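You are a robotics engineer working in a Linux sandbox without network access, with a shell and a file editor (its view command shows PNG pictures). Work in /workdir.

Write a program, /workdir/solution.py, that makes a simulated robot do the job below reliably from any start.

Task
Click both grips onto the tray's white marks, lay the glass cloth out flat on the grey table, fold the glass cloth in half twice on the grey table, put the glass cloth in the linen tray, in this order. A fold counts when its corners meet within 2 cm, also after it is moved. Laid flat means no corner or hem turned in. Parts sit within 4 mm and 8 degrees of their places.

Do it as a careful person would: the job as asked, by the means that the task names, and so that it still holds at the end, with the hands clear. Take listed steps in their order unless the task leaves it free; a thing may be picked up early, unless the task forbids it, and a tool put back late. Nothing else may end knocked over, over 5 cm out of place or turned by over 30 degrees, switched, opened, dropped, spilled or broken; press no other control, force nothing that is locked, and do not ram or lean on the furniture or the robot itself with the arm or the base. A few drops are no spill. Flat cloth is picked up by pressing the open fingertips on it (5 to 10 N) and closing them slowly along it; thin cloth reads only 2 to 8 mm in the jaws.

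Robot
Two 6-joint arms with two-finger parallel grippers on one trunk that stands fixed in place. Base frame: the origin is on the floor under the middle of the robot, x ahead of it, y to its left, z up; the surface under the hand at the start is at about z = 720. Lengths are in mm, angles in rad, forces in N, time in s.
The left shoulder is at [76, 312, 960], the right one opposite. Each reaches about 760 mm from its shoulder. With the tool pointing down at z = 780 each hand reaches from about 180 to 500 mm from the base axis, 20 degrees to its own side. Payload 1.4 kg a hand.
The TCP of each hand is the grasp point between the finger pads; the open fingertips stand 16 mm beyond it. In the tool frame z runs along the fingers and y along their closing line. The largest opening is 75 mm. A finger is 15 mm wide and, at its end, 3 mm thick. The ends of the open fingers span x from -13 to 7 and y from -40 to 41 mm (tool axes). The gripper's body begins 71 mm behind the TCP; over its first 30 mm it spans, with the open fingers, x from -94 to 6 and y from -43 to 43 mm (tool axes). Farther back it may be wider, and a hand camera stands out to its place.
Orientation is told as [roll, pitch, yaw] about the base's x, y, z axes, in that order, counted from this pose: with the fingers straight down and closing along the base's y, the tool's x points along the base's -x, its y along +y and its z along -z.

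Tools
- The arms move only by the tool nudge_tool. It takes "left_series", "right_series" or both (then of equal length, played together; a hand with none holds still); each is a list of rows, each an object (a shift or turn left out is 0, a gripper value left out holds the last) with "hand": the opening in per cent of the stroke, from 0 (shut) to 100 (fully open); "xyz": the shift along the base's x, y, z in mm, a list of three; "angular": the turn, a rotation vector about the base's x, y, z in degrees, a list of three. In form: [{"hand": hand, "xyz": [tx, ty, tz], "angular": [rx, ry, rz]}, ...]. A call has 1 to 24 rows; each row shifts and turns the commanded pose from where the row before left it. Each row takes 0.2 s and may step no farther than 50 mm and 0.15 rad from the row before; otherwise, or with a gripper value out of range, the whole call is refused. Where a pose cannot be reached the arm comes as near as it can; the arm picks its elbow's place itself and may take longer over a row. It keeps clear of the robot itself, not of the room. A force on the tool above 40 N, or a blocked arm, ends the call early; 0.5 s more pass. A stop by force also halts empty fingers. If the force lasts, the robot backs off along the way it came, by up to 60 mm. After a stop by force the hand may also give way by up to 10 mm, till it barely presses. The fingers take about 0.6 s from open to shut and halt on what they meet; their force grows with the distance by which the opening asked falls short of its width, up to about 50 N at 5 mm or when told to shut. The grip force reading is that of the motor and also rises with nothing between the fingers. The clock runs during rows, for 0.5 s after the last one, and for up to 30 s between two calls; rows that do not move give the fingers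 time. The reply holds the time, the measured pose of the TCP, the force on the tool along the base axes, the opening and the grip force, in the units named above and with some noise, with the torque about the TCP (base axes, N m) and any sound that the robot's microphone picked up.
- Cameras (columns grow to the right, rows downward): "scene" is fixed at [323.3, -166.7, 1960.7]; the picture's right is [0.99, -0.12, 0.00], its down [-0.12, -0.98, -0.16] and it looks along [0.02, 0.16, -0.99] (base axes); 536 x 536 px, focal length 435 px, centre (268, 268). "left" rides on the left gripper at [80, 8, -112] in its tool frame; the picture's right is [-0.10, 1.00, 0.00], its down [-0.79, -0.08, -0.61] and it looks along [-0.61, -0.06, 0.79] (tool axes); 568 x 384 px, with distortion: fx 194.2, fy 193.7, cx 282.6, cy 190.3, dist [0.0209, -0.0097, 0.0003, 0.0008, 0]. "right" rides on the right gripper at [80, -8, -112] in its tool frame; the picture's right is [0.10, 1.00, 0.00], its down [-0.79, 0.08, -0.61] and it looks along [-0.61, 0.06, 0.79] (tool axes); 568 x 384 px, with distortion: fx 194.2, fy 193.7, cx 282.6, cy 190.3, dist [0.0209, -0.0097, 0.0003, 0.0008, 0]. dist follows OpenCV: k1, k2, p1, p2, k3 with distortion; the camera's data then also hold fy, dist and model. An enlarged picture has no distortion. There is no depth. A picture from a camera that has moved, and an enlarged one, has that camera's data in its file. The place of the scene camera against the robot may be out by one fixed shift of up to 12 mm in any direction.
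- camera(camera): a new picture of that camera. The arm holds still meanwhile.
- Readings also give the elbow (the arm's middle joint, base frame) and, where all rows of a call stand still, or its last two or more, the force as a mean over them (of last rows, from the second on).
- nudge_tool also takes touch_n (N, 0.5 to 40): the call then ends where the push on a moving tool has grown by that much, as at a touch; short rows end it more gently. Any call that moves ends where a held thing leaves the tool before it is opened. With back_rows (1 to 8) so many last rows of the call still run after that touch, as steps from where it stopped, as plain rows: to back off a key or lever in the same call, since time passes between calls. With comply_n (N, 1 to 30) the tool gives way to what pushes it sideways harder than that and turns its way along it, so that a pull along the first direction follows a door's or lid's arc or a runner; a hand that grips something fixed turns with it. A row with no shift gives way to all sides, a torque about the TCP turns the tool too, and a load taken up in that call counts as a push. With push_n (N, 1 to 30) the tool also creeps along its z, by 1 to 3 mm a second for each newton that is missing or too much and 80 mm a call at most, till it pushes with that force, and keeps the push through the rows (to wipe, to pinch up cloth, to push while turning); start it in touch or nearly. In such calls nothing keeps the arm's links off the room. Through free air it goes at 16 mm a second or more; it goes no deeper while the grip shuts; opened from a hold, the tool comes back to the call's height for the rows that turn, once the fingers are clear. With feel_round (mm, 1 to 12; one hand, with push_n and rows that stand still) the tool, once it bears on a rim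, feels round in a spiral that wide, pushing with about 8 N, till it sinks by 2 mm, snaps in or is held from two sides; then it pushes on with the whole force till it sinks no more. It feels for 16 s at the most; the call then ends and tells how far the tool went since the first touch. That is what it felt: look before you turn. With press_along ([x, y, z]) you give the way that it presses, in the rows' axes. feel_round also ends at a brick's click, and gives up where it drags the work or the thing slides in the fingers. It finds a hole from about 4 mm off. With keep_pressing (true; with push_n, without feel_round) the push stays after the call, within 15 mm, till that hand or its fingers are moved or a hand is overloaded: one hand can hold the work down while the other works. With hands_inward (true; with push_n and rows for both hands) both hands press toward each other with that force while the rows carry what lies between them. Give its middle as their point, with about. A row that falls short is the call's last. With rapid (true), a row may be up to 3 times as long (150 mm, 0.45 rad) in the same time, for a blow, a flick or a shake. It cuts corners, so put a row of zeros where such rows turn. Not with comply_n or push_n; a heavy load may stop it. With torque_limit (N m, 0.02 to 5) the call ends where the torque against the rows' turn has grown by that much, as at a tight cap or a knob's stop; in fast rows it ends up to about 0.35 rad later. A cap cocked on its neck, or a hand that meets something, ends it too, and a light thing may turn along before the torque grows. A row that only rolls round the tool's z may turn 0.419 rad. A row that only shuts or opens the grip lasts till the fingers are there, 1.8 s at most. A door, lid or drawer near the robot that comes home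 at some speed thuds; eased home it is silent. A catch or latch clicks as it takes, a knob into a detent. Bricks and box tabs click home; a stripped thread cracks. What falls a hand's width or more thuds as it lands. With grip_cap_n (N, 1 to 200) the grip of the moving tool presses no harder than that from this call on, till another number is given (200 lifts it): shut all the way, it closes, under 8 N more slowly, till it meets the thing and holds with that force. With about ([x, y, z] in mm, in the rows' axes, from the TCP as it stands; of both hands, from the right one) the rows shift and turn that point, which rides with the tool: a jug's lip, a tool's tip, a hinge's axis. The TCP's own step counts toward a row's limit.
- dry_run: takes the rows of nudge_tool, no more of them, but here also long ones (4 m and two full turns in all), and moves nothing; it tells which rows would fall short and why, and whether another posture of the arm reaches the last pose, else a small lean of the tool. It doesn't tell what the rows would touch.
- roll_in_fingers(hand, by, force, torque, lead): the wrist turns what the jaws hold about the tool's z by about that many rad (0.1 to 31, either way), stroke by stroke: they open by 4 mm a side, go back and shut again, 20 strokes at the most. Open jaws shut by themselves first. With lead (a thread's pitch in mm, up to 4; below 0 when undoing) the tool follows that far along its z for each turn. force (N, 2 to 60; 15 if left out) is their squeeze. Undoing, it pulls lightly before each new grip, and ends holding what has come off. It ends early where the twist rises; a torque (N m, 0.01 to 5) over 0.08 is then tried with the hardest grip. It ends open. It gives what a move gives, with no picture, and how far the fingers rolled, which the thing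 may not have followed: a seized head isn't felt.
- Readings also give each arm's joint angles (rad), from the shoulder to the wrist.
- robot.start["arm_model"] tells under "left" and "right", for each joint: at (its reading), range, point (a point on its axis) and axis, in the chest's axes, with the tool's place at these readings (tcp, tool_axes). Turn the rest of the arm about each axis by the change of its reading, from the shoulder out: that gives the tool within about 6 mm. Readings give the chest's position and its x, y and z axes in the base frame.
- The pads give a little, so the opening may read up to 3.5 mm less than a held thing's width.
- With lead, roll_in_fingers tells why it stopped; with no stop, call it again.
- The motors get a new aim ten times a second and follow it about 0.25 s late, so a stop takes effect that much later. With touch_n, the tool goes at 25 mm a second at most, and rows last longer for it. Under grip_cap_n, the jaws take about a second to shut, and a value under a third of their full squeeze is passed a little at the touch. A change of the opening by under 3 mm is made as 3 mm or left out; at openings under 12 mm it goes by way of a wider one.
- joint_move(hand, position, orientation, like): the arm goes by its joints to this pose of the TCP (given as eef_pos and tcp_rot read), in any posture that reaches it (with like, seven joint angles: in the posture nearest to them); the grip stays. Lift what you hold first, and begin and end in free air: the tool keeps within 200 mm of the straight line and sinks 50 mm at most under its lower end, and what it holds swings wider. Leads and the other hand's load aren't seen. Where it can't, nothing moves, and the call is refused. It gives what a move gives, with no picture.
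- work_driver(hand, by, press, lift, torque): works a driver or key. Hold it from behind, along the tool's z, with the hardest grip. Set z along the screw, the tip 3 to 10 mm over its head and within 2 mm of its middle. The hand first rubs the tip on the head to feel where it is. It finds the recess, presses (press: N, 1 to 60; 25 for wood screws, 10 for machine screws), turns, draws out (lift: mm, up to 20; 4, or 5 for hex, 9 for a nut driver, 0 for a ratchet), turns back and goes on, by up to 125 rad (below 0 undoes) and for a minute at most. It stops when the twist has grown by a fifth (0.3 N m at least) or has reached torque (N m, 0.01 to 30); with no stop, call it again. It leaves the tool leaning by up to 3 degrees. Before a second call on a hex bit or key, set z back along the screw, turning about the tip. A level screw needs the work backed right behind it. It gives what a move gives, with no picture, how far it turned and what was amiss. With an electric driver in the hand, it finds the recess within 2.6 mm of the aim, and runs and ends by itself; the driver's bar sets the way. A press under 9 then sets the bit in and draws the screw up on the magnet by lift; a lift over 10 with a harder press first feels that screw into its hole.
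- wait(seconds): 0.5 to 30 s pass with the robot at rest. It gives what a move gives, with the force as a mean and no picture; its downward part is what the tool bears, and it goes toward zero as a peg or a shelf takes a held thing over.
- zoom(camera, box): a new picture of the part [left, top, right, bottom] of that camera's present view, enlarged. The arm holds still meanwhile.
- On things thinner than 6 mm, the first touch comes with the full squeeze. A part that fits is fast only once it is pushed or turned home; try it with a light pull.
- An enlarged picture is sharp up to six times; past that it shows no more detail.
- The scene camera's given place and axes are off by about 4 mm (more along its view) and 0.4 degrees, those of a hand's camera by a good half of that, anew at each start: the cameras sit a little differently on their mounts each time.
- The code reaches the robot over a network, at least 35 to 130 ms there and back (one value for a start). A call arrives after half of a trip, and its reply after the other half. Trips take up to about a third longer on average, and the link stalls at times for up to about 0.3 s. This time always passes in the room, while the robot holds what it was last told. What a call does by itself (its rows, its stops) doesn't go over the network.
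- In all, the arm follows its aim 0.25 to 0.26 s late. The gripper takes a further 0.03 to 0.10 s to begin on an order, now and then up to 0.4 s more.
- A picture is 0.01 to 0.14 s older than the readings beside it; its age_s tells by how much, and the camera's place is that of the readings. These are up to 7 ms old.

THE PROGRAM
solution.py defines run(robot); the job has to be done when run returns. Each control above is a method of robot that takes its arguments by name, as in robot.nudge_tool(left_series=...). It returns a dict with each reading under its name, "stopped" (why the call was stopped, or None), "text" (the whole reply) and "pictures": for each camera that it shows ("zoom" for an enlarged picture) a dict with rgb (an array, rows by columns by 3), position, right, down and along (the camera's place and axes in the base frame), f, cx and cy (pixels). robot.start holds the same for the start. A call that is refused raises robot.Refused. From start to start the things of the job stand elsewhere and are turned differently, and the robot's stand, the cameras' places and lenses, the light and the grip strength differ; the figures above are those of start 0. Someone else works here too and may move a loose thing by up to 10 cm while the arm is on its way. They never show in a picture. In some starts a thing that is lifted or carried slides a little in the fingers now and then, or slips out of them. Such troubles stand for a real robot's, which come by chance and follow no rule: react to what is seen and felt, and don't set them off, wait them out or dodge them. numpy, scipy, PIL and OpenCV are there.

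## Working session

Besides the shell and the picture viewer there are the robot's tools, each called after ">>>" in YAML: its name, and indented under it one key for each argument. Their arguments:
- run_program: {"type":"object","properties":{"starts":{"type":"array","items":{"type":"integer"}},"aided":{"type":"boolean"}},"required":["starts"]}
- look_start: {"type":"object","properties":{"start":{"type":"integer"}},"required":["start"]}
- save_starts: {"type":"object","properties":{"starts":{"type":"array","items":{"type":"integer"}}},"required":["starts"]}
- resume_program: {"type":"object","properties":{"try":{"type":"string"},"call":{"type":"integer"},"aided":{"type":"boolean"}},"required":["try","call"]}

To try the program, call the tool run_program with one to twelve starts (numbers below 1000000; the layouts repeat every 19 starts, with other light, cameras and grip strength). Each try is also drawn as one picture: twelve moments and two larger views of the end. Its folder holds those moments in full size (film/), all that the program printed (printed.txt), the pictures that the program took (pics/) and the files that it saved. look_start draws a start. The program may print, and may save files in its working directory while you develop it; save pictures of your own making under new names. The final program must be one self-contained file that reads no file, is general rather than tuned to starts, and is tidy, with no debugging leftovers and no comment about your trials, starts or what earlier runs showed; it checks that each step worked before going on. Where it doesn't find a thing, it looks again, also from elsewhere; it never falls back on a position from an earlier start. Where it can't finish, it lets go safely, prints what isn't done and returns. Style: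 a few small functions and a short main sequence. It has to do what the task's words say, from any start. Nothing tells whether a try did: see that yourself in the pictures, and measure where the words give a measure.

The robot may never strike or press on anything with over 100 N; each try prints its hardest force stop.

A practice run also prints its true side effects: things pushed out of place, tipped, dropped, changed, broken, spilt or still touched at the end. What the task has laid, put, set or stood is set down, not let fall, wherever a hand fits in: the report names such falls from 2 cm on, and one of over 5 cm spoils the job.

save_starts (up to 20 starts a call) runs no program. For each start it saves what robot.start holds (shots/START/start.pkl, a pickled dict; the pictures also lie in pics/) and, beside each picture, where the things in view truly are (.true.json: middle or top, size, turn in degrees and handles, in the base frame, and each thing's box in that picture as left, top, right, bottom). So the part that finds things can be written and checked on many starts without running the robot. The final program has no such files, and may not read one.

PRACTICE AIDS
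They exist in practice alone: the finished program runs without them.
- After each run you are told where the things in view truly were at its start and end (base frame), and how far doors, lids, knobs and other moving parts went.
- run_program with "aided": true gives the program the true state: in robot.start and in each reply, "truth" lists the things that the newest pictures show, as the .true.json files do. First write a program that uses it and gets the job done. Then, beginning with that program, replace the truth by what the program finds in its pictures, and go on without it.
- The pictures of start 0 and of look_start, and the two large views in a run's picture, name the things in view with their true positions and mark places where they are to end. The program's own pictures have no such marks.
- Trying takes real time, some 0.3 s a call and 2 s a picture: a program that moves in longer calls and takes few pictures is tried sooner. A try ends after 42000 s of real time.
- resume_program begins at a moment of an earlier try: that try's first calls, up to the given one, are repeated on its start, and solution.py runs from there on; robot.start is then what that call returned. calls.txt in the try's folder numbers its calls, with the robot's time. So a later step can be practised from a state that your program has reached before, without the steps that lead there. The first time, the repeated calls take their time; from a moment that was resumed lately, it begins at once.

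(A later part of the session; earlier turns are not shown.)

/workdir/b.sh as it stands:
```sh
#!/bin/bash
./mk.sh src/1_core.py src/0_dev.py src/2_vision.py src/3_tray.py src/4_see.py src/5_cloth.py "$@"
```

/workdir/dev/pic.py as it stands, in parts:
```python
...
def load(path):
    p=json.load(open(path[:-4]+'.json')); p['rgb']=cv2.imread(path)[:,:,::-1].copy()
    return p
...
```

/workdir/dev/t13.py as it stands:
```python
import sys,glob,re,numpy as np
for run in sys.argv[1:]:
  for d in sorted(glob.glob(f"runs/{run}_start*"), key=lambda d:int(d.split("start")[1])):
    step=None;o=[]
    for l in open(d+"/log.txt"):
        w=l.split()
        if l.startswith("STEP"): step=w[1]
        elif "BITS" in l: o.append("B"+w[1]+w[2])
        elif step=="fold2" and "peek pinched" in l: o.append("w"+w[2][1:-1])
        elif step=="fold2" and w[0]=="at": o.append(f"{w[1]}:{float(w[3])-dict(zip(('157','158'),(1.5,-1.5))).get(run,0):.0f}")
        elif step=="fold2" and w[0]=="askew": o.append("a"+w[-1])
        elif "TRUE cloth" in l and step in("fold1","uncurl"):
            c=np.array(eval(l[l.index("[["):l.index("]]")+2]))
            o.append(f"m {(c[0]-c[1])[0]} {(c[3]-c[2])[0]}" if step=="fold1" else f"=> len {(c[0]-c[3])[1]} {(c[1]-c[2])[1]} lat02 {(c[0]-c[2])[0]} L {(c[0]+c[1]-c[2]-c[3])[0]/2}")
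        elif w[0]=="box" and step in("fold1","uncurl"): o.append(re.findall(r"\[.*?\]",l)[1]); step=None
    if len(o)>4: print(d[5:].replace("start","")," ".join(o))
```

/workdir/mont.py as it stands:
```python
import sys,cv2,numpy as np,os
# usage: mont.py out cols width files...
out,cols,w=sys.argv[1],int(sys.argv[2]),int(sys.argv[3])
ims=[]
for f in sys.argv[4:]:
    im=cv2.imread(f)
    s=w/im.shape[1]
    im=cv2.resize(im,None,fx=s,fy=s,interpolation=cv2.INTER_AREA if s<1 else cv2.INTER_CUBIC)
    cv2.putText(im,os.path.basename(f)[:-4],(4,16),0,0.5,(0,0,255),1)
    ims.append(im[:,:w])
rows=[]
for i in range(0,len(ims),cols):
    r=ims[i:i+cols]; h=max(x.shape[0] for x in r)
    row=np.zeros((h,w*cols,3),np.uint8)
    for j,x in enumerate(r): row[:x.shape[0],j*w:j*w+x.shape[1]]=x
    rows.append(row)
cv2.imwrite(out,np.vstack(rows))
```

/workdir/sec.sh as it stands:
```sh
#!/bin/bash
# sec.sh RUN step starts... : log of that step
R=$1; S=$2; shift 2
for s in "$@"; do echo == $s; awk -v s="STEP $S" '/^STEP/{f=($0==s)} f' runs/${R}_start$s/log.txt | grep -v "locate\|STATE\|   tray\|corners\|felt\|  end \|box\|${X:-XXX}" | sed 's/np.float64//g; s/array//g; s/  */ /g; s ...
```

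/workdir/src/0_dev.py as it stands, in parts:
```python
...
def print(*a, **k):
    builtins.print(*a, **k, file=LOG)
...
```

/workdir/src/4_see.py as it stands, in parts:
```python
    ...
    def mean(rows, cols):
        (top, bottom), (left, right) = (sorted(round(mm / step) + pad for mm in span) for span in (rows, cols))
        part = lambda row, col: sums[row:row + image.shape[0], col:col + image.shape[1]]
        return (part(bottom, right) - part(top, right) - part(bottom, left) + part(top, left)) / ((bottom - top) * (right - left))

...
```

```bash
cd /workdir && python3 dev/t13.py 163 164
```

```text
163_63 B01 m -11 -8 [496.1 159.7] w5.6 -66:4 -60:2 -54:2 a4.9 a-2.6 a-3.4 => len 51 71 lat02 -11 L -4.0 [256. 162.]
163_64 B10 m -17 -8 [495.3 158.3] w3.9 -66:16 -43:2 -37:2 -31:-6 a11.0 a4.5 a-0.8 a-2.1 => len -18 -26 lat02 -6 L 6.0 [254.7 154.2]
163_65 B01 m -17 -11 [500.9 152. ] w4.5 -66:16 -44:2 a2.7 a0.7 => len 9 13 lat02 -15 L 0.0 [250.5 153.5]
163_67 B00 m -13 -9 [495.  154.6] w4.0 -66:6 -57:2 a-1.8 a-3.6 => len 6 -3 lat02 -7 L 3.0 [247.6 153.6]
163_68 B00 m -13 -9 [496.1 155.1] w3.5 -66:12 -50:2 a-4.3 a-1.4 a-2.8 => len 0 1 lat02 -8 L 2.5 [247.8 163.3]
163_70 B01 m -7 -9 [499. 160.] w4.1 -66:6 -57:2 a15.0 a-0.8 a-0.7 => len 64 88 lat02 -12 L -4.0 [250. 164.]
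163_71 B01 m -12 -7 [499.6 152.1] w4.1 -66:14 -46:0 a-10.1 a-0.4 a-1.0 => len 0 0 lat02 -12 L -4.5 [250.9 155.1]
163_73 B11 m -7 -8 [497.  155.7] w3.7 -66:16 -43:2 -37:0 a0.9 a-2.3 => len -7 53 lat02 -16 L -8.0 [248.5 157.7]
163_76 B11 m -7 -8 [497.8 153.2] w3.9 -66:16 -44:0 a-2.1 a-2.2 => len 4 4 lat02 -8 L -2.5 [253.5 160.5]
163_77 B00 m -14 -6 [496.3 155.8] w4.3 -66:2 -60:2 -54:2 -48:-0 a-16.4 a-0.4 a-1.8 => len -11 -12 lat02 -11 L -2.0 [251.2 154.5]
163_78 B11 m -6 -8 [499.8 157.7] w4.0 -66:14 -46:0 a20.0 a-2.9 a8.8 => len 5 6 lat02 11 L 14.5 [247.2 174.1]
164_61 B00 m -8 -10 [499.  155.8] w4.5 -66:2 a-14.6 a-0.4 a-0.6 => len -1 -5 lat02 -12 L -4.5 [254. 156.]
164_63 B01 m -9 -6 [496.4 157.5] w4.5 -66:6 -58:0 a20.0 a-1.1 => len 25 11 lat02 13 L 5.5 [247.9 183.5]
164_64 B10 m -7 -8 [499.1 157.9] w5.5 -66:14 -46:0 a11.3 a1.8 => len 1 0 lat02 -10 L -2.5 [250. 156.]
164_65 B01 m -17 -10 [502.5 150.9] w4.2 -66:14 -46:0 a3.5 a1.8 => len 9 13 lat02 -14 L -0.5 [252.2 151.9]
164_70 B01 m -6 -10 [500. 160.] w4.1 -66:6 -58:2 a19.5 a1.2 a-0.2 => len 4 -3 lat02 -10 L -3.5 [251.6 157.1]
164_71 B01 m -9 -14 [500.5 150.5] w3.8 -66:14 -47:-0 a1.3 a-0.3 => len 8 4 lat02 -12 L 0.0 [252.9 162.3]
164_73 B11 m -5 -10 [499.2 155.6] w4.8 -66:4 -60:4 -53:2 a5.0 a-2.0 a-1.9 => len 3 -4 lat02 -12 L -4.0 [253.8 155.6]
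164_76 B11 m -12 -11 [499.  151.2] w5.1 -66:14 -46:0 a-1.2 a-1.5 => len 10 7 lat02 -9 L 2.0 [248.9 156.4]
164_78 B11 m -6 -9 [500.3 157. ] w4.6 -66:16 -44:2 a16.0 a-5.3 a6.6 a-20.3 => len -10 -15 lat02 -13 L -6.5 [249.5 156.2]
164_79 B00 m -7 -9 [499.2 152.9] w4.2 -66:4 -60:2 a15.5 a3.1 => len 5 5 lat02 4 L 10.5 [248.4 175.4]
164_80 B01 m -22 -11 [501.7 150.1] w4.2 -66:-0 a-11.9 a-2.2 a-3.5 => len 7 13 lat02 -9 L 6.5 [250.1 153. ]
164_81 B01 m -8 -10 [499. 153.] w3.8 -66:18 -42:2 a7.6 a-4.2 a-1.5 => len -1 -2 lat02 -5 L -5.5 [248.8 154.2]
```

```bash
cd /workdir && W=200 ./sec.sh 164 fold2 63 79 80 81; cat pp.py x5.py
```

```text
== 63
STEP fold2
 peek pressed [[437, -275, 737]] c0 [363 197 725] 0-3 [ -1 495 2] 1-2 [ 2 494 0] 0-1 [-9 3 4] 3-2 [-6 2 2]
 note: 233.4 ['stopped in row 3 (right hand): the held thing left the tool
 peek gathered [[438, -273, 738]] c0 [363 182 725] 0-3 [-10 494 3] 1-2 [ -6 494 0] 0-1 [-10 2 4] 3-2 [-6 2 1]
 shut [([3.1, 0.6, 2.1])]
 peek pinched [4.5] [[434, -275, 753]] c0 [364 167 724] 0-3 [-17 486 -5] 1-2 [ -9 488 -2] 0-1 [-9 -1 3] 3-2 [-1 1 6]
 lower -4.8 held 4.9
 holding right [420. 106.6 796.5] 0 5
 at -66 excess 5.5
 lower 1.6 held 4.9
 holding right [421.5 114.3 796.5] 0 10
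 at -58 excess 0.5
 holding right [421.5 120.3 754.5] 0 10
 top stripe [ 1.5 4.3 6.8 8. 9.5 10.5] hand -9.0
 askew 20.0
 holding right [421.6 84.3 831.5] 0 5
 holding right [405.5 114.2 796.5] 0 5
 holding right [405.5 120.2 754.5] 0 5
 top stripe [-1.8 -2.5 -4.8 -6.8 -5.5 -5. ] hand -21.0
 askew -1.1
 holding right [405.3 155.2 751.5] 7 10
 holding right [405.3 161.2 771.5] 7 10
 holding right [405.3 161.2 806.5] 7 10
 T [[364, 182, 726], [374, 183, 721], [398, 77, 726], [369, 153, 736]] 0.25 753.0  [ 11.2 108.8 82. 31.1 110.4 33.9] {}
 rolled 106.75
== 79
STEP fold2
 peek pressed [[435, -306, 737]] c0 [350 160 723] 0-3 [ -3 489 -3] 1-2 [ -5 494 -1] 0-1 [-7 -2 2] 3-2 [-9 3 4]
 peek gathered [[435, -301, 738]] c0 [350 148 723] 0-3 [-11 488 -1] 1-2 [-12 492 -1] 0-1 [-6 -2 2] 3-2 [-7 2 2]
 shut [([1.9, 1.4, 3. ])]
 peek pinched [4.2] [[432, -305, 755]] c0 [349 144 723] 0-3 [-15 483 0] 1-2 [-17 487 0] 0-1 [-7 -2 2] 3-2 [-9 2 2]
 lower 4.7 held 8.9
 at -66 excess 4.5
 lower 3.4 held 8.9
 at -60 excess 1.5
 top stripe [-12. -11.5 -11. -9.2 -6. -1.3] hand -1.8
 askew 15.5
 top stripe [-15.2 -15.5 -16.2 -16.8 -16.2 -6.5] hand -19.5
 askew 3.1
 holding right [411.6 137.7 751.5] 0 5
 holding right [411.6 143.7 771.5] 7 0
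 holding right [411.6 143.7 806.5] 7 0
 T [[347, 160, 723], [353, 161, 721], [343, 151, 732], [336, 151, 721]] 0.27 740.0  [ 6.4 17.9 13. 14.4 13.3 19.7] {}
 rolled 31.0
== 80
STEP fold2
 peek pressed [[431, -349, 737]] c0 [354 122 721] 0-3 [ 1 495 -3] 1-2 [ 12 494 0] 0-1 [-22 2 0] 3-2 [-11 1 3]
 peek gathered [[431, -344, 738]] c0 [353 112 721] 0-3 [ -7 494 -1] 1-2 [ 7 495 0] 0-1 [-22 0 0] 3-2 [-8 1 1]
 shut [([2.1, 3.9, 2. ])]
 peek pinched [4.2] [[429, -345, 755]] c0 [353 100 721] 0-3 [-11 484 -8] 1-2 [ 1 485 -6] 0-1 [-22 -1 0] 3-2 [-10 0 2]
 lower 2.5 held 9.6
 at -66 excess -0.5
 top stripe [-10.5 -11.5 -12.8 -13.8 -14.7 -15.8] hand -10.5
 askew -11.9
 top stripe [-8. -8.5 -9. -9.2 -9.5 -9.5] hand 1.5
 askew -2.2
 top stripe [ -9.3 -9.8 -10.2 -10.5 -10.7 -10.8] hand -4.8
 askew open -3.5
 T [[353, 100, 721], [375, 101, 721], [363, 87, 732], [353, 97, 723]] 0.25 747.0  [22. 21.5 16.8 3.6 19.7 22.4] {}
 rolled 35.0
== 81
STEP fold2
 peek pressed [[436, -365, 737]] c0 [355 113 723] 0-3 [ -1 493 0] 1-2 [ -3 491 0] 0-1 [-8 8 2] 3-2 [-10 6 2]
 peek gathered [[437, -361, 738]] c0 [355 101 723] 0-3 [ -9 493 1] 1-2 [ -8 492 -1] 0-1 [-9 6 2] 3-2 [-8 5 0]
 shut [([3.1, 1.7, 4.2])]
 peek pinched [3.8] [[433, -364, 754]] c0 [355 96 723] 0-3 [-20 487 -10] 1-2 [ -8 489 -8] 0-1 [-9 6 2] 3-2 [3 8 4]
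 lower -0.5 held 5.8
 at -66 excess 17.5
 lower -3.1 held 5.8
 at -42 excess 2.5
 top stripe [-17. -15. -13.8 -12. -10.5 -9. ] hand -8.2
 askew 7.6
 top stripe [-17.5 -16.5 -16. -14.2 -16. -15.5] hand -12.5
 askew -4.2
 top stripe [-17.5 -16.8 -16.2 -13.5 -15. -14.2] hand -7.5
 askew -1.5
 holding right [419.3 102.5 806.5] 0 5
 T [[355, 97, 723], [364, 90, 721], [362, 72, 752], [370, 96, 724]] 0.27 753.0  [11.6 35.9 37.7 15.1 38.9 9. ] {}
 rolled 37.5
#!/usr/bin/env python3
# pp.py step cols width pick RUN:start ... : chosen pictures (python slice/list of indexes among peeks+close+cloth) of a step
import sys,glob,subprocess
step,cols,width,pick,*runs=sys.argv[1:]
kind="peek"
if ":" in step: step,kind=step.split(":")
files=[]
for r in runs:
    run,s,*nth=r.split(":")
    d=f"runs/{run}_start{s}"
    pics=sorted(glob.glob(d+"/d[0-9]*.png"))
    cloths=[i for i,p in enumerate(pics) if p.endswith("_cloth.png")]
    steps,k=[],-1
    for l in open(d+"/log.txt"):
        if "TRUE cloth" in l:k+=1
        if l.startswith("STEP "+step):steps.append(k)
    if not steps: continue
    k=steps[int(nth[0]) if nth else (1 if step=="spread" else 0)]
    part=pics[cloths[k]+1:cloths[k+1]+1 if k+1<len(cloths) else None]
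    part=[p for p in part if any(x in p for x in kind.split(",")) or p.endswith("_cloth.png")]
    files+=[part[int(i)] for i in pick.split(",")] if pick!="all" else part
subprocess.run(["python3","mont.py","m.png",cols,width,*files])
print(len(files))
#!/usr/bin/env python3
# x5.py devfile TESTS RUN_startS:call ... : builds a resume program; the calibration is that of the first STATE after (or with '-' before) that call
import sys, subprocess
dev, tests, *specs = sys.argv[1:]
states = {}
for spec in specs:
    run, call = spec.split(":")
    t = next(float(l.split()[1]) for l in open(f"runs/{run}/calls.txt") if l.split()[0] == call.rstrip("-"))
    lines = [l for l in open(f"runs/{run}/log.txt") if l.startswith("STATE")]
    line = [l for l in lines if float(l.split()[1]) <= t + .3][-1] if call.endswith("-") else next((l for l in lines if float(l.split()[1]) >= t - .3), lines[-1])
    states[t] = (run, eval(line[line.index("["):line.rindex("]") + 1]))
    print(run, call, t)
open("dev/_v.py", "w").write(open("src/6_main.py").read().split("def run(")[0] + open(f"dev/{dev}.py").read() + f"\nSTATES = {states}\nTESTS = {tests}\n" + '''
def run(robot):
    rig = Rig(robot)
    rig.name, state = STATES[min(STATES, key=lambda t: abs(t - rig.now["t"]))]
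    restore(rig, state)
    print("RESUMED", rig.name)
    try:
        TESTS(rig)
    except (Trouble, IndexError, TypeError, StopIteration) as t:
        import traceback; print(traceback.format_exc()[-600:])
        builtins.print("FAILED", repr(t))
    dump(rig)
''')
print(subprocess.run(["./b.sh", "dev/_v.py"], capture_output=True, text=True).stdout.split("\n")[0])
```

```bash
cd /workdir && cat > dev/t14.py <<'E'
import sys,glob,re,numpy as np
np.set_printoptions(precision=1,suppress=True,linewidth=170)
rows=[]
for run in sys.argv[1:]:
  for d in sorted(glob.glob(f"runs/{run}_start*"), key=lambda d:int(d.split("start")[1])):
    step=None;top=None;tops=[]
    for l in open(d+"/log.txt"):
        w=l.split()
        if not w: continue
        if l.startswith("STEP"): step=w[1]
        elif step=="fold2" and w[0]=="lower": held=float(w[3])
        elif step=="fold2" and w[0]=="at": fw=float(w[1])
        elif step=="fold2" and w[0]=="top": last=(np.array([float(x) for x in re.search(r"\[(.*?)\]",l).group(1).split()]),float(w[-1]))
        elif step=="fold2" and w[0]=="askew" and w[1]!="open": top=last; tops.append(last)
        elif "TRUE cloth" in l and step in("fold1","uncurl"):
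            c=np.array(eval(l[l.index("[["):l.index("]]")+2]))
            if step=="fold1": m=((c[0]-c[1])[0],(c[3]-c[2])[0])
            elif top:
                L=(c[0]+c[1]-c[2]-c[3])[0]/2; d03=(c[0]-c[3])[0]; d12=(c[1]-c[2])[0]; d02=(c[0]-c[2])[0]
                print(d[5:],"m",*m,"fw",fw,"held",held,"n",len(tops),"top",top[0],"hand",top[1],"L",L,"02",d02)
                rows.append([*top[0],top[1],held,L,d02,*m])
            step=None
R=np.array(rows)
b=np.arange(-120,-44,15)
for name,X in dict(cur=np.array([[np.polyval(np.polyfit(b,r[:6],1),27)] for r in R]),hand=R[:,6:7],handheld=R[:,6:8],med=np.median(R[:,:6],1)[:,None],medhand=np.c_[np.median(R[:,:6],1),R[:,6]],far=np.c_[R[:,:3].mean(1),R[:,6]],three=np.c_[R[:,:3].mean(1),R[:,3:6].mean(1),R[:,6]]).items():
  for t,col in(("L",8),("02",9)):
    A=np.c_[X,np.ones(len(X))]; k=np.linalg.lstsq(A,R[:,col],rcond=None)[0]
    print(name,t,k.round(2).tolist(),"sd",round((A@k-R[:,col]).std(),2),"raw",round(R[:,col].std(),2))
E
python3 dev/t14.py 157 158 163 164
```

```text
157_start45 m -8 -9 fw -28.0 held 10.8 n 1 top [-11.9 -12.4 -12.7 -13.2] hand -9.9 L 5.0 02 -4
157_start59 m -8 -5 fw -46.0 held 9.7 n 1 top [-19.4 -20.6 -21.4 -22.1] hand -5.4 L -6.5 02 -13
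157_start60 m -8 -9 fw -36.0 held 12.9 n 2 top [-15.9 -20.9 -20.9 -21.7] hand -15.2 L -3.5 02 -9
157_start61 m -15 -11 fw -40.0 held 13.6 n 2 top [-15.1 -15.4 -15.1 -14.9] hand -8.4 L 12.0 02 0
157_start62 m -10 -7 fw -36.0 held 9.0 n 1 top [-14.6 -13.9 -13.9 -16.1] hand -8.6 L 4.5 02 -3
157_start63 m -15 -7 fw -40.0 held 12.4 n 2 top [-13.2 -13.2 -13.  -13.2] hand -17.5 L 13.5 02 3
157_start66 m -8 -6 fw -25.0 held 9.7 n 2 top [-17.9 -18.9 -20.1 -20.9] hand -0.4 L 3.0 02 -4
157_start67 m -20 -9 fw -55.0 held 16.0 n 3 top [-15.2 -15.2 -14.9 -14.2] hand -11.9 L 13.0 02 -1
158_start64 m -7 -8 fw -42.0 held 7.8 n 1 top [-18.8 -17.5 -16.8 -15.8 -14.3 -12.5] hand -8.8 L -10.5 02 -14
158_start65 m -12 -12 fw -44.0 held 11.8 n 2 top [-13.5 -13.2 -13.  -12.2 -11.5 -10.5] hand -14.0 L 0.0 02 -11
158_start71 m -22 -8 fw -52.0 held 5.6 n 2 top [-18.8 -18.  -17.3 -16.3 -15.  -12. ] hand 1.5 L 1.0 02 -14
158_start72 m -8 -6 fw -36.0 held 5.9 n 1 top [-21.  -19.5 -17.8 -16.5 -15.2 -14. ] hand -2.0 L -9.0 02 -11
158_start73 m -21 -5 fw -48.0 held 5.8 n 1 top [-19.8 -19.  -18.  -16.8 -15.5 -14.5] hand -4.8 L -3.0 02 -15
158_start74 m -18 -17 fw -49.0 held 10.1 n 3 top [-14.2 -14.8 -15.  -15.  -15.  -14.7] hand -19.2 L 15.0 02 -3
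158_start75 m -3 -9 fw -42.0 held 5.4 n 1 top [-20.8 -20.  -19.5 -18.8 -17.8 -16.5] hand -3.8 L -1.5 02 -7
163_start63 m -11 -8 fw -54.0 held 6.2 n 2 top [-16.5 -15.2 -14.2 -15.  -14.8 -13.5] hand -8.5 L -4.0 02 -11
163_start64 m -17 -8 fw -31.0 held 2.7 n 3 top [-18.  -17.5 -16.8 -16.  -14.8 -13.8] hand -10.0 L 6.0 02 -6
163_start65 m -17 -11 fw -44.0 held 3.9 n 1 top [-15.2 -14.8 -14.  -13.  -12.2 -10.2] hand -6.8 L 0.0 02 -15
163_start67 m -13 -9 fw -57.0 held 9.3 n 1 top [-13.3 -13.3 -13.5 -13.  -12.3 -12. ] hand -6.8 L 3.0 02 -7
163_start68 m -13 -9 fw -50.0 held 11.7 n 2 top [-12.5 -12.3 -12.5  -9.5 -10.8 -12.8] hand -9.0 L 2.5 02 -8
163_start70 m -7 -9 fw -57.0 held 1.8 n 2 top [-24.2 -23.2 -21.8 -20.5 -18.5 -16.8] hand -18.5 L -4.0 02 -12
163_start71 m -12 -7 fw -46.0 held 9.0 n 2 top [-18.5 -17.5 -17.  -16.2 -15.  -13.5] hand 0.5 L -4.5 02 -12
163_start73 m -7 -8 fw -37.0 held 9.9 n 1 top [-13.  -11.8 -12.2 -12.2 -11.  -10. ] hand -10.0 L -8.0 02 -16
163_start76 m -7 -8 fw -44.0 held 7.4 n 1 top [-18.8 -17.5 -17.  -16.8 -15.7 -14.5] hand -8.2 L -2.5 02 -8
163_start77 m -14 -6 fw -48.0 held 8.5 n 2 top [-14.2 -13.7 -13.5 -13.2 -12.5 -11.5] hand 3.5 L -2.0 02 -11
163_start78 m -6 -8 fw -46.0 held 2.7 n 2 top [-25.  -23.7 -23.  -21.5 -19.2 -18.5] hand -27.0 L 14.5 02 11
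164_start61 m -8 -10 fw -66.0 held 8.3 n 2 top [-12.7 -12.7 -12.5 -12.2 -11.7 -10.7] hand 5.0 L -4.5 02 -12
164_start63 m -9 -6 fw -58.0 held 4.9 n 2 top [-1.8 -2.5 -4.8 -6.8 -5.5 -5. ] hand -21.0 L 5.5 02 13
164_start64 m -7 -8 fw -46.0 held -0.2 n 2 top [-20.5 -19.5 -19.2 -17.8 -16.2 -12.8] hand -6.0 L -2.5 02 -10
164_start65 m -17 -10 fw -46.0 held 6.5 n 1 top [-15.  -14.5 -14.  -13.  -12.   -9.5] hand -6.5 L -0.5 02 -14
164_start70 m -6 -10 fw -58.0 held 0.5 n 2 top [-22.5 -21.8 -20.  -18.5 -16.8 -15. ] hand -19.0 L -3.5 02 -10
164_start71 m -9 -14 fw -47.0 held 4.0 n 1 top [-15.5 -15.2 -14.5 -13.7 -12.8 -11.2] hand -3.7 L 0.0 02 -12
164_start73 m -5 -10 fw -53.0 held 7.5 n 2 top [-20.5 -19.8 -18.8 -18.  -16.8 -15.5] hand -12.3 L -4.0 02 -12
164_start76 m -12 -11 fw -46.0 held 9.3 n 1 top [-15.  -14.5 -14.5 -13.8 -13.  -12.5] hand -10.0 L 2.0 02 -9
164_start78 m -6 -9 fw -44.0 held 2.3 n 3 top [-12.7 -12.7 -13.  -12.5 -11.2  -5.2] hand -4.2 L -6.5 02 -13
164_start79 m -7 -9 fw -60.0 held 8.9 n 2 top [-15.2 -15.5 -16.2 -16.8 -16.2  -6.5] hand -19.5 L 10.5 02 4
164_start80 m -22 -11 fw -66.0 held 9.6 n 2 top [-8.  -8.5 -9.  -9.2 -9.5 -9.5] hand 1.5 L 6.5 02 -9
164_start81 m -8 -10 fw -42.0 held 5.8 n 3 top [-17.5 -16.8 -16.2 -13.5 -15.  -14.2] hand -7.5 L -5.5 02 -5Traceback (most recent call last):
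  File "/workdir/dev/t14.py", line 23, in <module>
    R=np.array(rows)
ValueError: setting an array element with a sequence. The requested array has an inhomogeneous shape after 1 dimensions. The detected shape was (38,) + inhomogeneous part.
```

```bash
cd /workdir && python3 dev/t14.py 158 163 164 | tail -14; ./pp.py fold2 4 420 3,4,-1 164:79 163:78 164:81 164:61 >/dev/null; ./pp.py fold2 3 520 3,4,-1 164:79 163:78 164:80
```

```text
cur L [-1.02, -9.68] sd 5.56 raw 6.13
cur 02 [-0.96, -17.39] sd 6.38 raw 6.82
hand L [-0.39, -3.65] sd 5.35 raw 6.13
hand 02 [-0.57, -13.5] sd 5.24 raw 6.82
handheld L [-0.42, 0.41, -6.53] sd 5.2 raw 6.13
handheld 02 [-0.58, 0.1, -14.21] sd 5.23 raw 6.82
med L [0.14, 1.85] sd 6.11 raw 6.13
med 02 [0.19, -5.76] sd 6.79 raw 6.82
medhand L [0.35, -0.43, 1.32] sd 5.23 raw 6.13
medhand 02 [0.49, -0.62, -6.53] sd 4.98 raw 6.82
far L [0.36, -0.43, 1.74] sd 5.15 raw 6.13
far 02 [0.46, -0.62, -6.49] sd 4.89 raw 6.82
three L [2.12, -2.68, -0.35, -6.27] sd 4.71 raw 6.13
three 02 [1.97, -2.3, -0.55, -13.36] sd 4.55 raw 6.82
9
```

View /workdir/m.png

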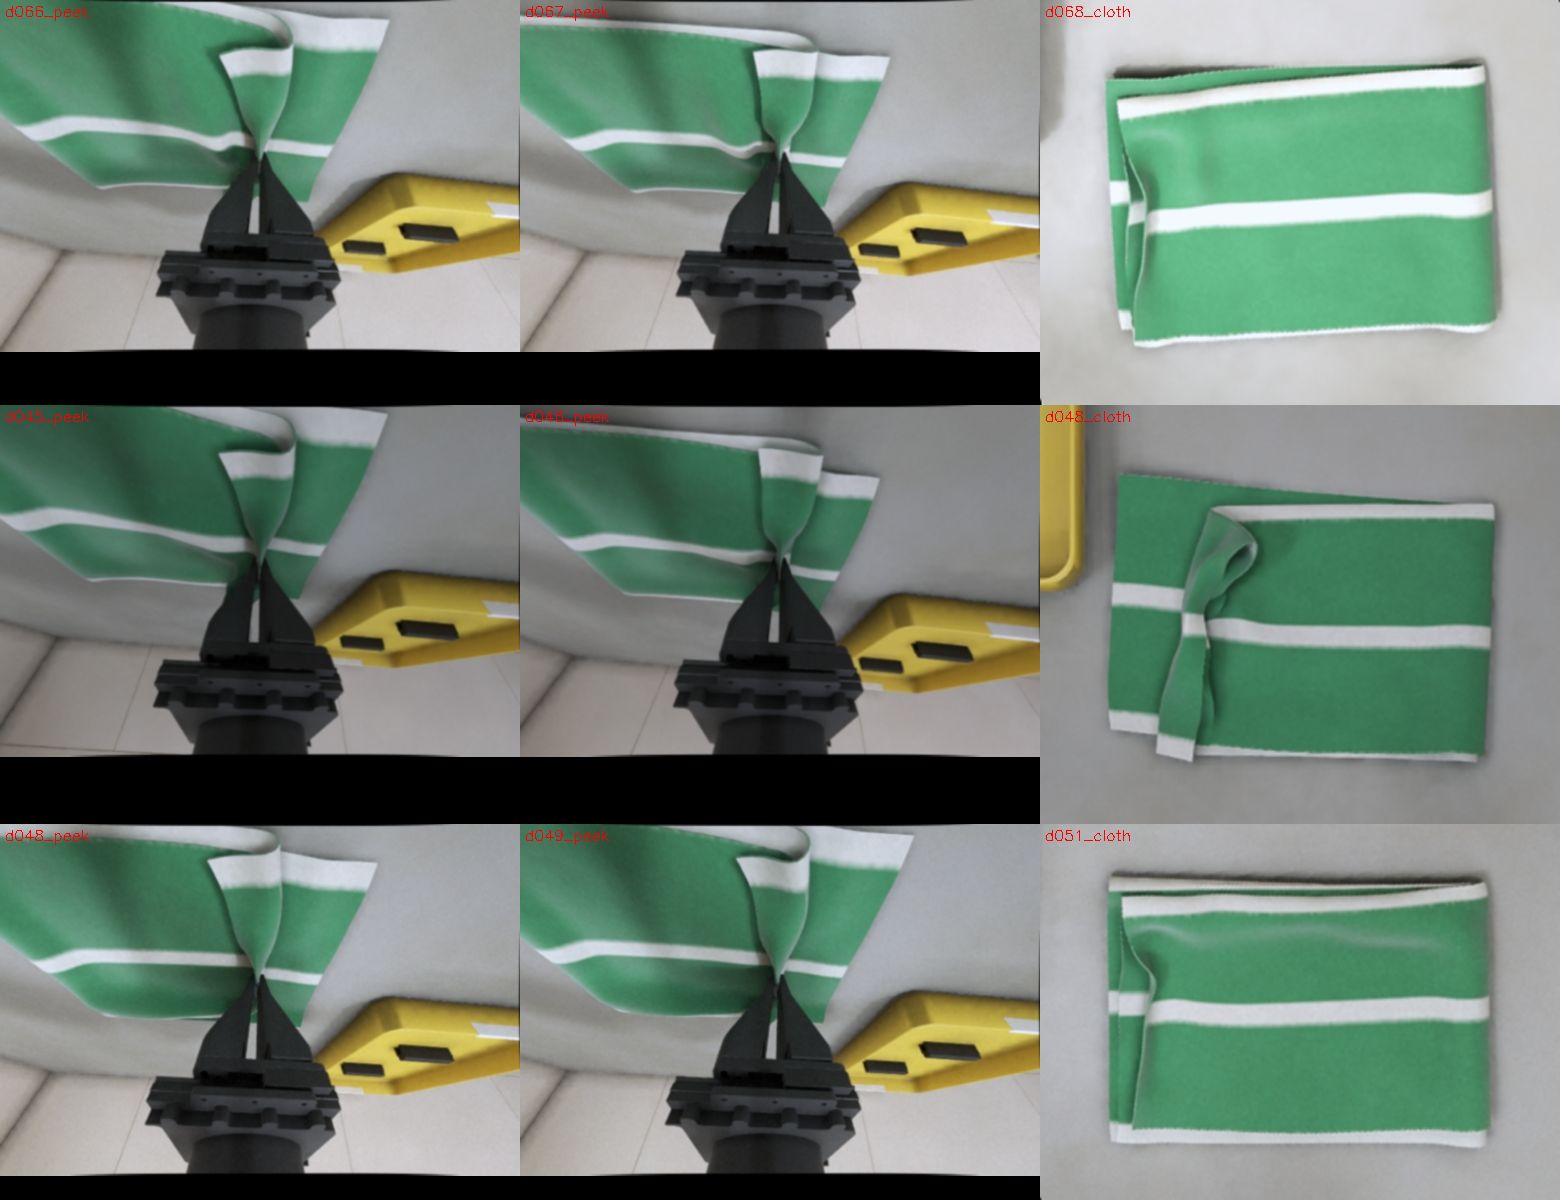

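```bash
cd /workdir && grep -n "zoom" runs/164_start79/calls.txt | sed -n 1,200p | awk '{print $1,$2,$3,$4,$5,$6,$7,$8,$9}' | grep scene | sed -n 25,45p; ls runs/164_start79/pics | wc -l; ls runs/164_start79/pics | tail -5; ls runs/164_start79/film; grep STATE runs/164_start79/log.txt | cut -c1-20
```

```text
388
526_zoom.png
527_zoom.json
527_zoom.png
528_zoom.json
528_zoom.png
00_0s.png
01_22s.png
02_46s.png
03_72s.png
04_94s.png
05_123s.png
06_168s.png
07_211s.png
08_261s.png
09_323s.png
10_400s.png
11_493s.png
STATE 46.1 {'state':
STATE 71.6 {'state':
STATE 158.6 {'state'
STATE 239.5 {'state'
STATE 311.5 {'state'
STATE 367.0 {'state'
STATE 390.6 {'state'
STATE 418.4 {'state'
STATE 469.2 {'state'
```

```bash
cd /workdir && awk '$2>=270 && $2<=312' runs/164_start79/calls.txt | cut -c1-100 | grep -v nudge
```

```text
279 273.9 s zoom
280 274.1 s camera
281 274.2 s camera
286 278.1 s camera
292 283.5 s zoom
293 283.7 s camera
296 287.6 s zoom
297 287.8 s camera
301 292.0 s zoom
302 292.1 s camera
303 292.3 s camera
305 296.9 s zoom
306 297.0 s zoom
307 297.2 s camera
309 299.3 s zoom
310 299.5 s zoom
311 299.6 s camera
317 311.7 s zoom
318 311.8 s zoom
```

```bash
cd /workdir && awk '$2>=335 && $2<=368' runs/164_start79/calls.txt | cut -c1-100 | grep -v nudge; ls runs/164_start79/pics | sed -n '/^35[0-9]/,/^385/p' | grep png | tr '\n' ' '
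```

```text
349 339.8 s camera
351 342.2 s zoom
352 342.3 s camera
354 343.3 s zoom
357 345.5 s camera
365 353.6 s camera
367 360.0 s camera
371 367.1 s zoom
372 367.2 s zoom
373 367.7 s zoom
374 367.8 s zoom
375 368.0 s zoom
353_zoom.png 354_zoom.png 355_zoom.png 356_zoom.png 359_right.png 361_right.png 365_right.png 371_zoom.png 372_right.png 375_zoom.png 376_right.png 380_zoom.png 381_right.png 382_zoom.png 383_zoom.png 386_right.png 389_zoom.png 390_right.png 392_zoom.png 395_right.png 403_right.png 406_right.png 410_zoom.png 411_zoom.png 412_zoom.png 413_zoom.png 414_zoom.png 417_left.png 419_left.png 428_zoom.png 429_left.png 432_zoom.png 433_left.png 436_zoom.png 437_zoom.png 438_zoom.png 439_zoom.png 440_zoom.png 441_zoom.png 444_left.png 446_left.png 454_zoom.png 456_zoom.png 458_zoom.png 459_zoom.png 460_left.png 465_zoom.png 466_zoom.png 467_zoom.png 468_zoom.png 472_left.png 478_zoom.png 479_left.png 481_zoom.png 482_left.png 485_zoom.png 486_left.png 491_zoom.png 492_left.png 495_zoom.png 496_left.png 501_zoom.png 502_zoom.png 503_zoom.png 504_zoom.png 505_zoom.png 506_zoom.png 510_left.png 525_zoom.png 526_zoom.png 527_zoom.png 528_zoom.png 
```

```bash
cd /workdir && python3 mont.py m.png 3 520 runs/164_start79/pics/392_zoom.png runs/164_start79/pics/390_right.png runs/164_start79/pics/395_right.png; ls runs/164_start79/pics | grep scene | head
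```

```text
000_scene.json
000_scene.png
```

View /workdir/m.png

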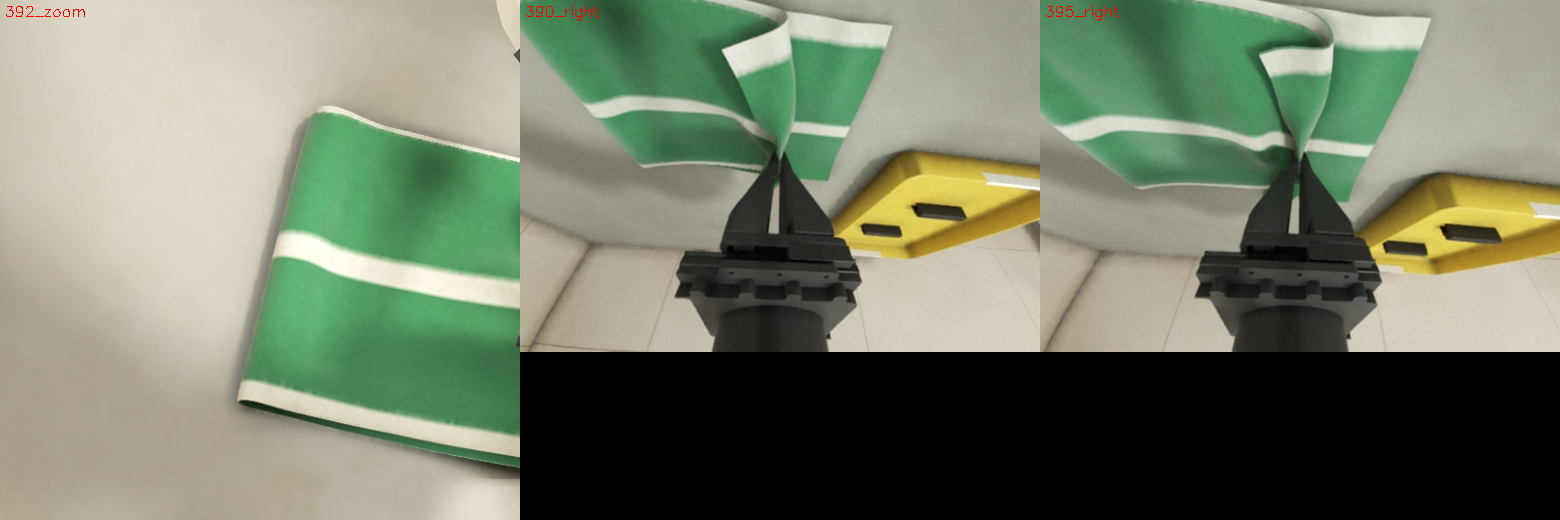

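```bash
cd /workdir && python3 - <<'E'
import glob,json,numpy as np
P=[]
seen=set()
for f in sorted(glob.glob("runs/*_start*/pics/000_scene.json")):
    s=f.split("start")[1].split("/")[0]
    if s in seen: continue
    seen.add(s); j=json.load(open(f)); P.append([*j["position"],j["f"]])
P=np.array(P); print(len(P),P.min(0),P.max(0),P.mean(0)); print(P[:,:3].round().astype(int).tolist())
E
python3 - <<'E'
import glob,subprocess,re
fs=[]
for d in sorted(glob.glob("/workdir/runs/164_start*")):
    pics=sorted(glob.glob(d+"/pics/*.png"))
    # last zoom before the askew right pictures in fold2
    T=[float(l.split()[1]) for l in open(d+"/log.txt") if l.startswith("STATE")]
    names=[p.split("/")[-1] for p in pics]
    idx=[i for i in range(len(names)-7) if names[i].endswith("right.png") and all(n.endswith("zoom.png") for n in names[i+1:i+6]) and names[i+6].endswith("left.png")]
    i=idx[-1]
    while not names[i].endswith("zoom.png"): i-=1
    fs.append(pics[i])
subprocess.run(["python3","mont.py","m.png","4","380",*fs],cwd="/workdir")
E
```

```text
15 [ 117.  -303.  1909.2  338.7] [ 835.2  423.9 2000.7  507.4] [ 496.86666667  101.13333333 1962.70666667  430.83333333]
[[417, 173, 2000], [229, -68, 1960], [154, -303, 1926], [695, 54, 1990], [523, 380, 1967], [664, 338, 1950], [117, -162, 1909], [777, 259, 1936], [477, 424, 1952], [585, 387, 1923], [425, -216, 1991], [269, -24, 2001], [835, 116, 1967], [701, 132, 1983], [583, 28, 1986]]
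```

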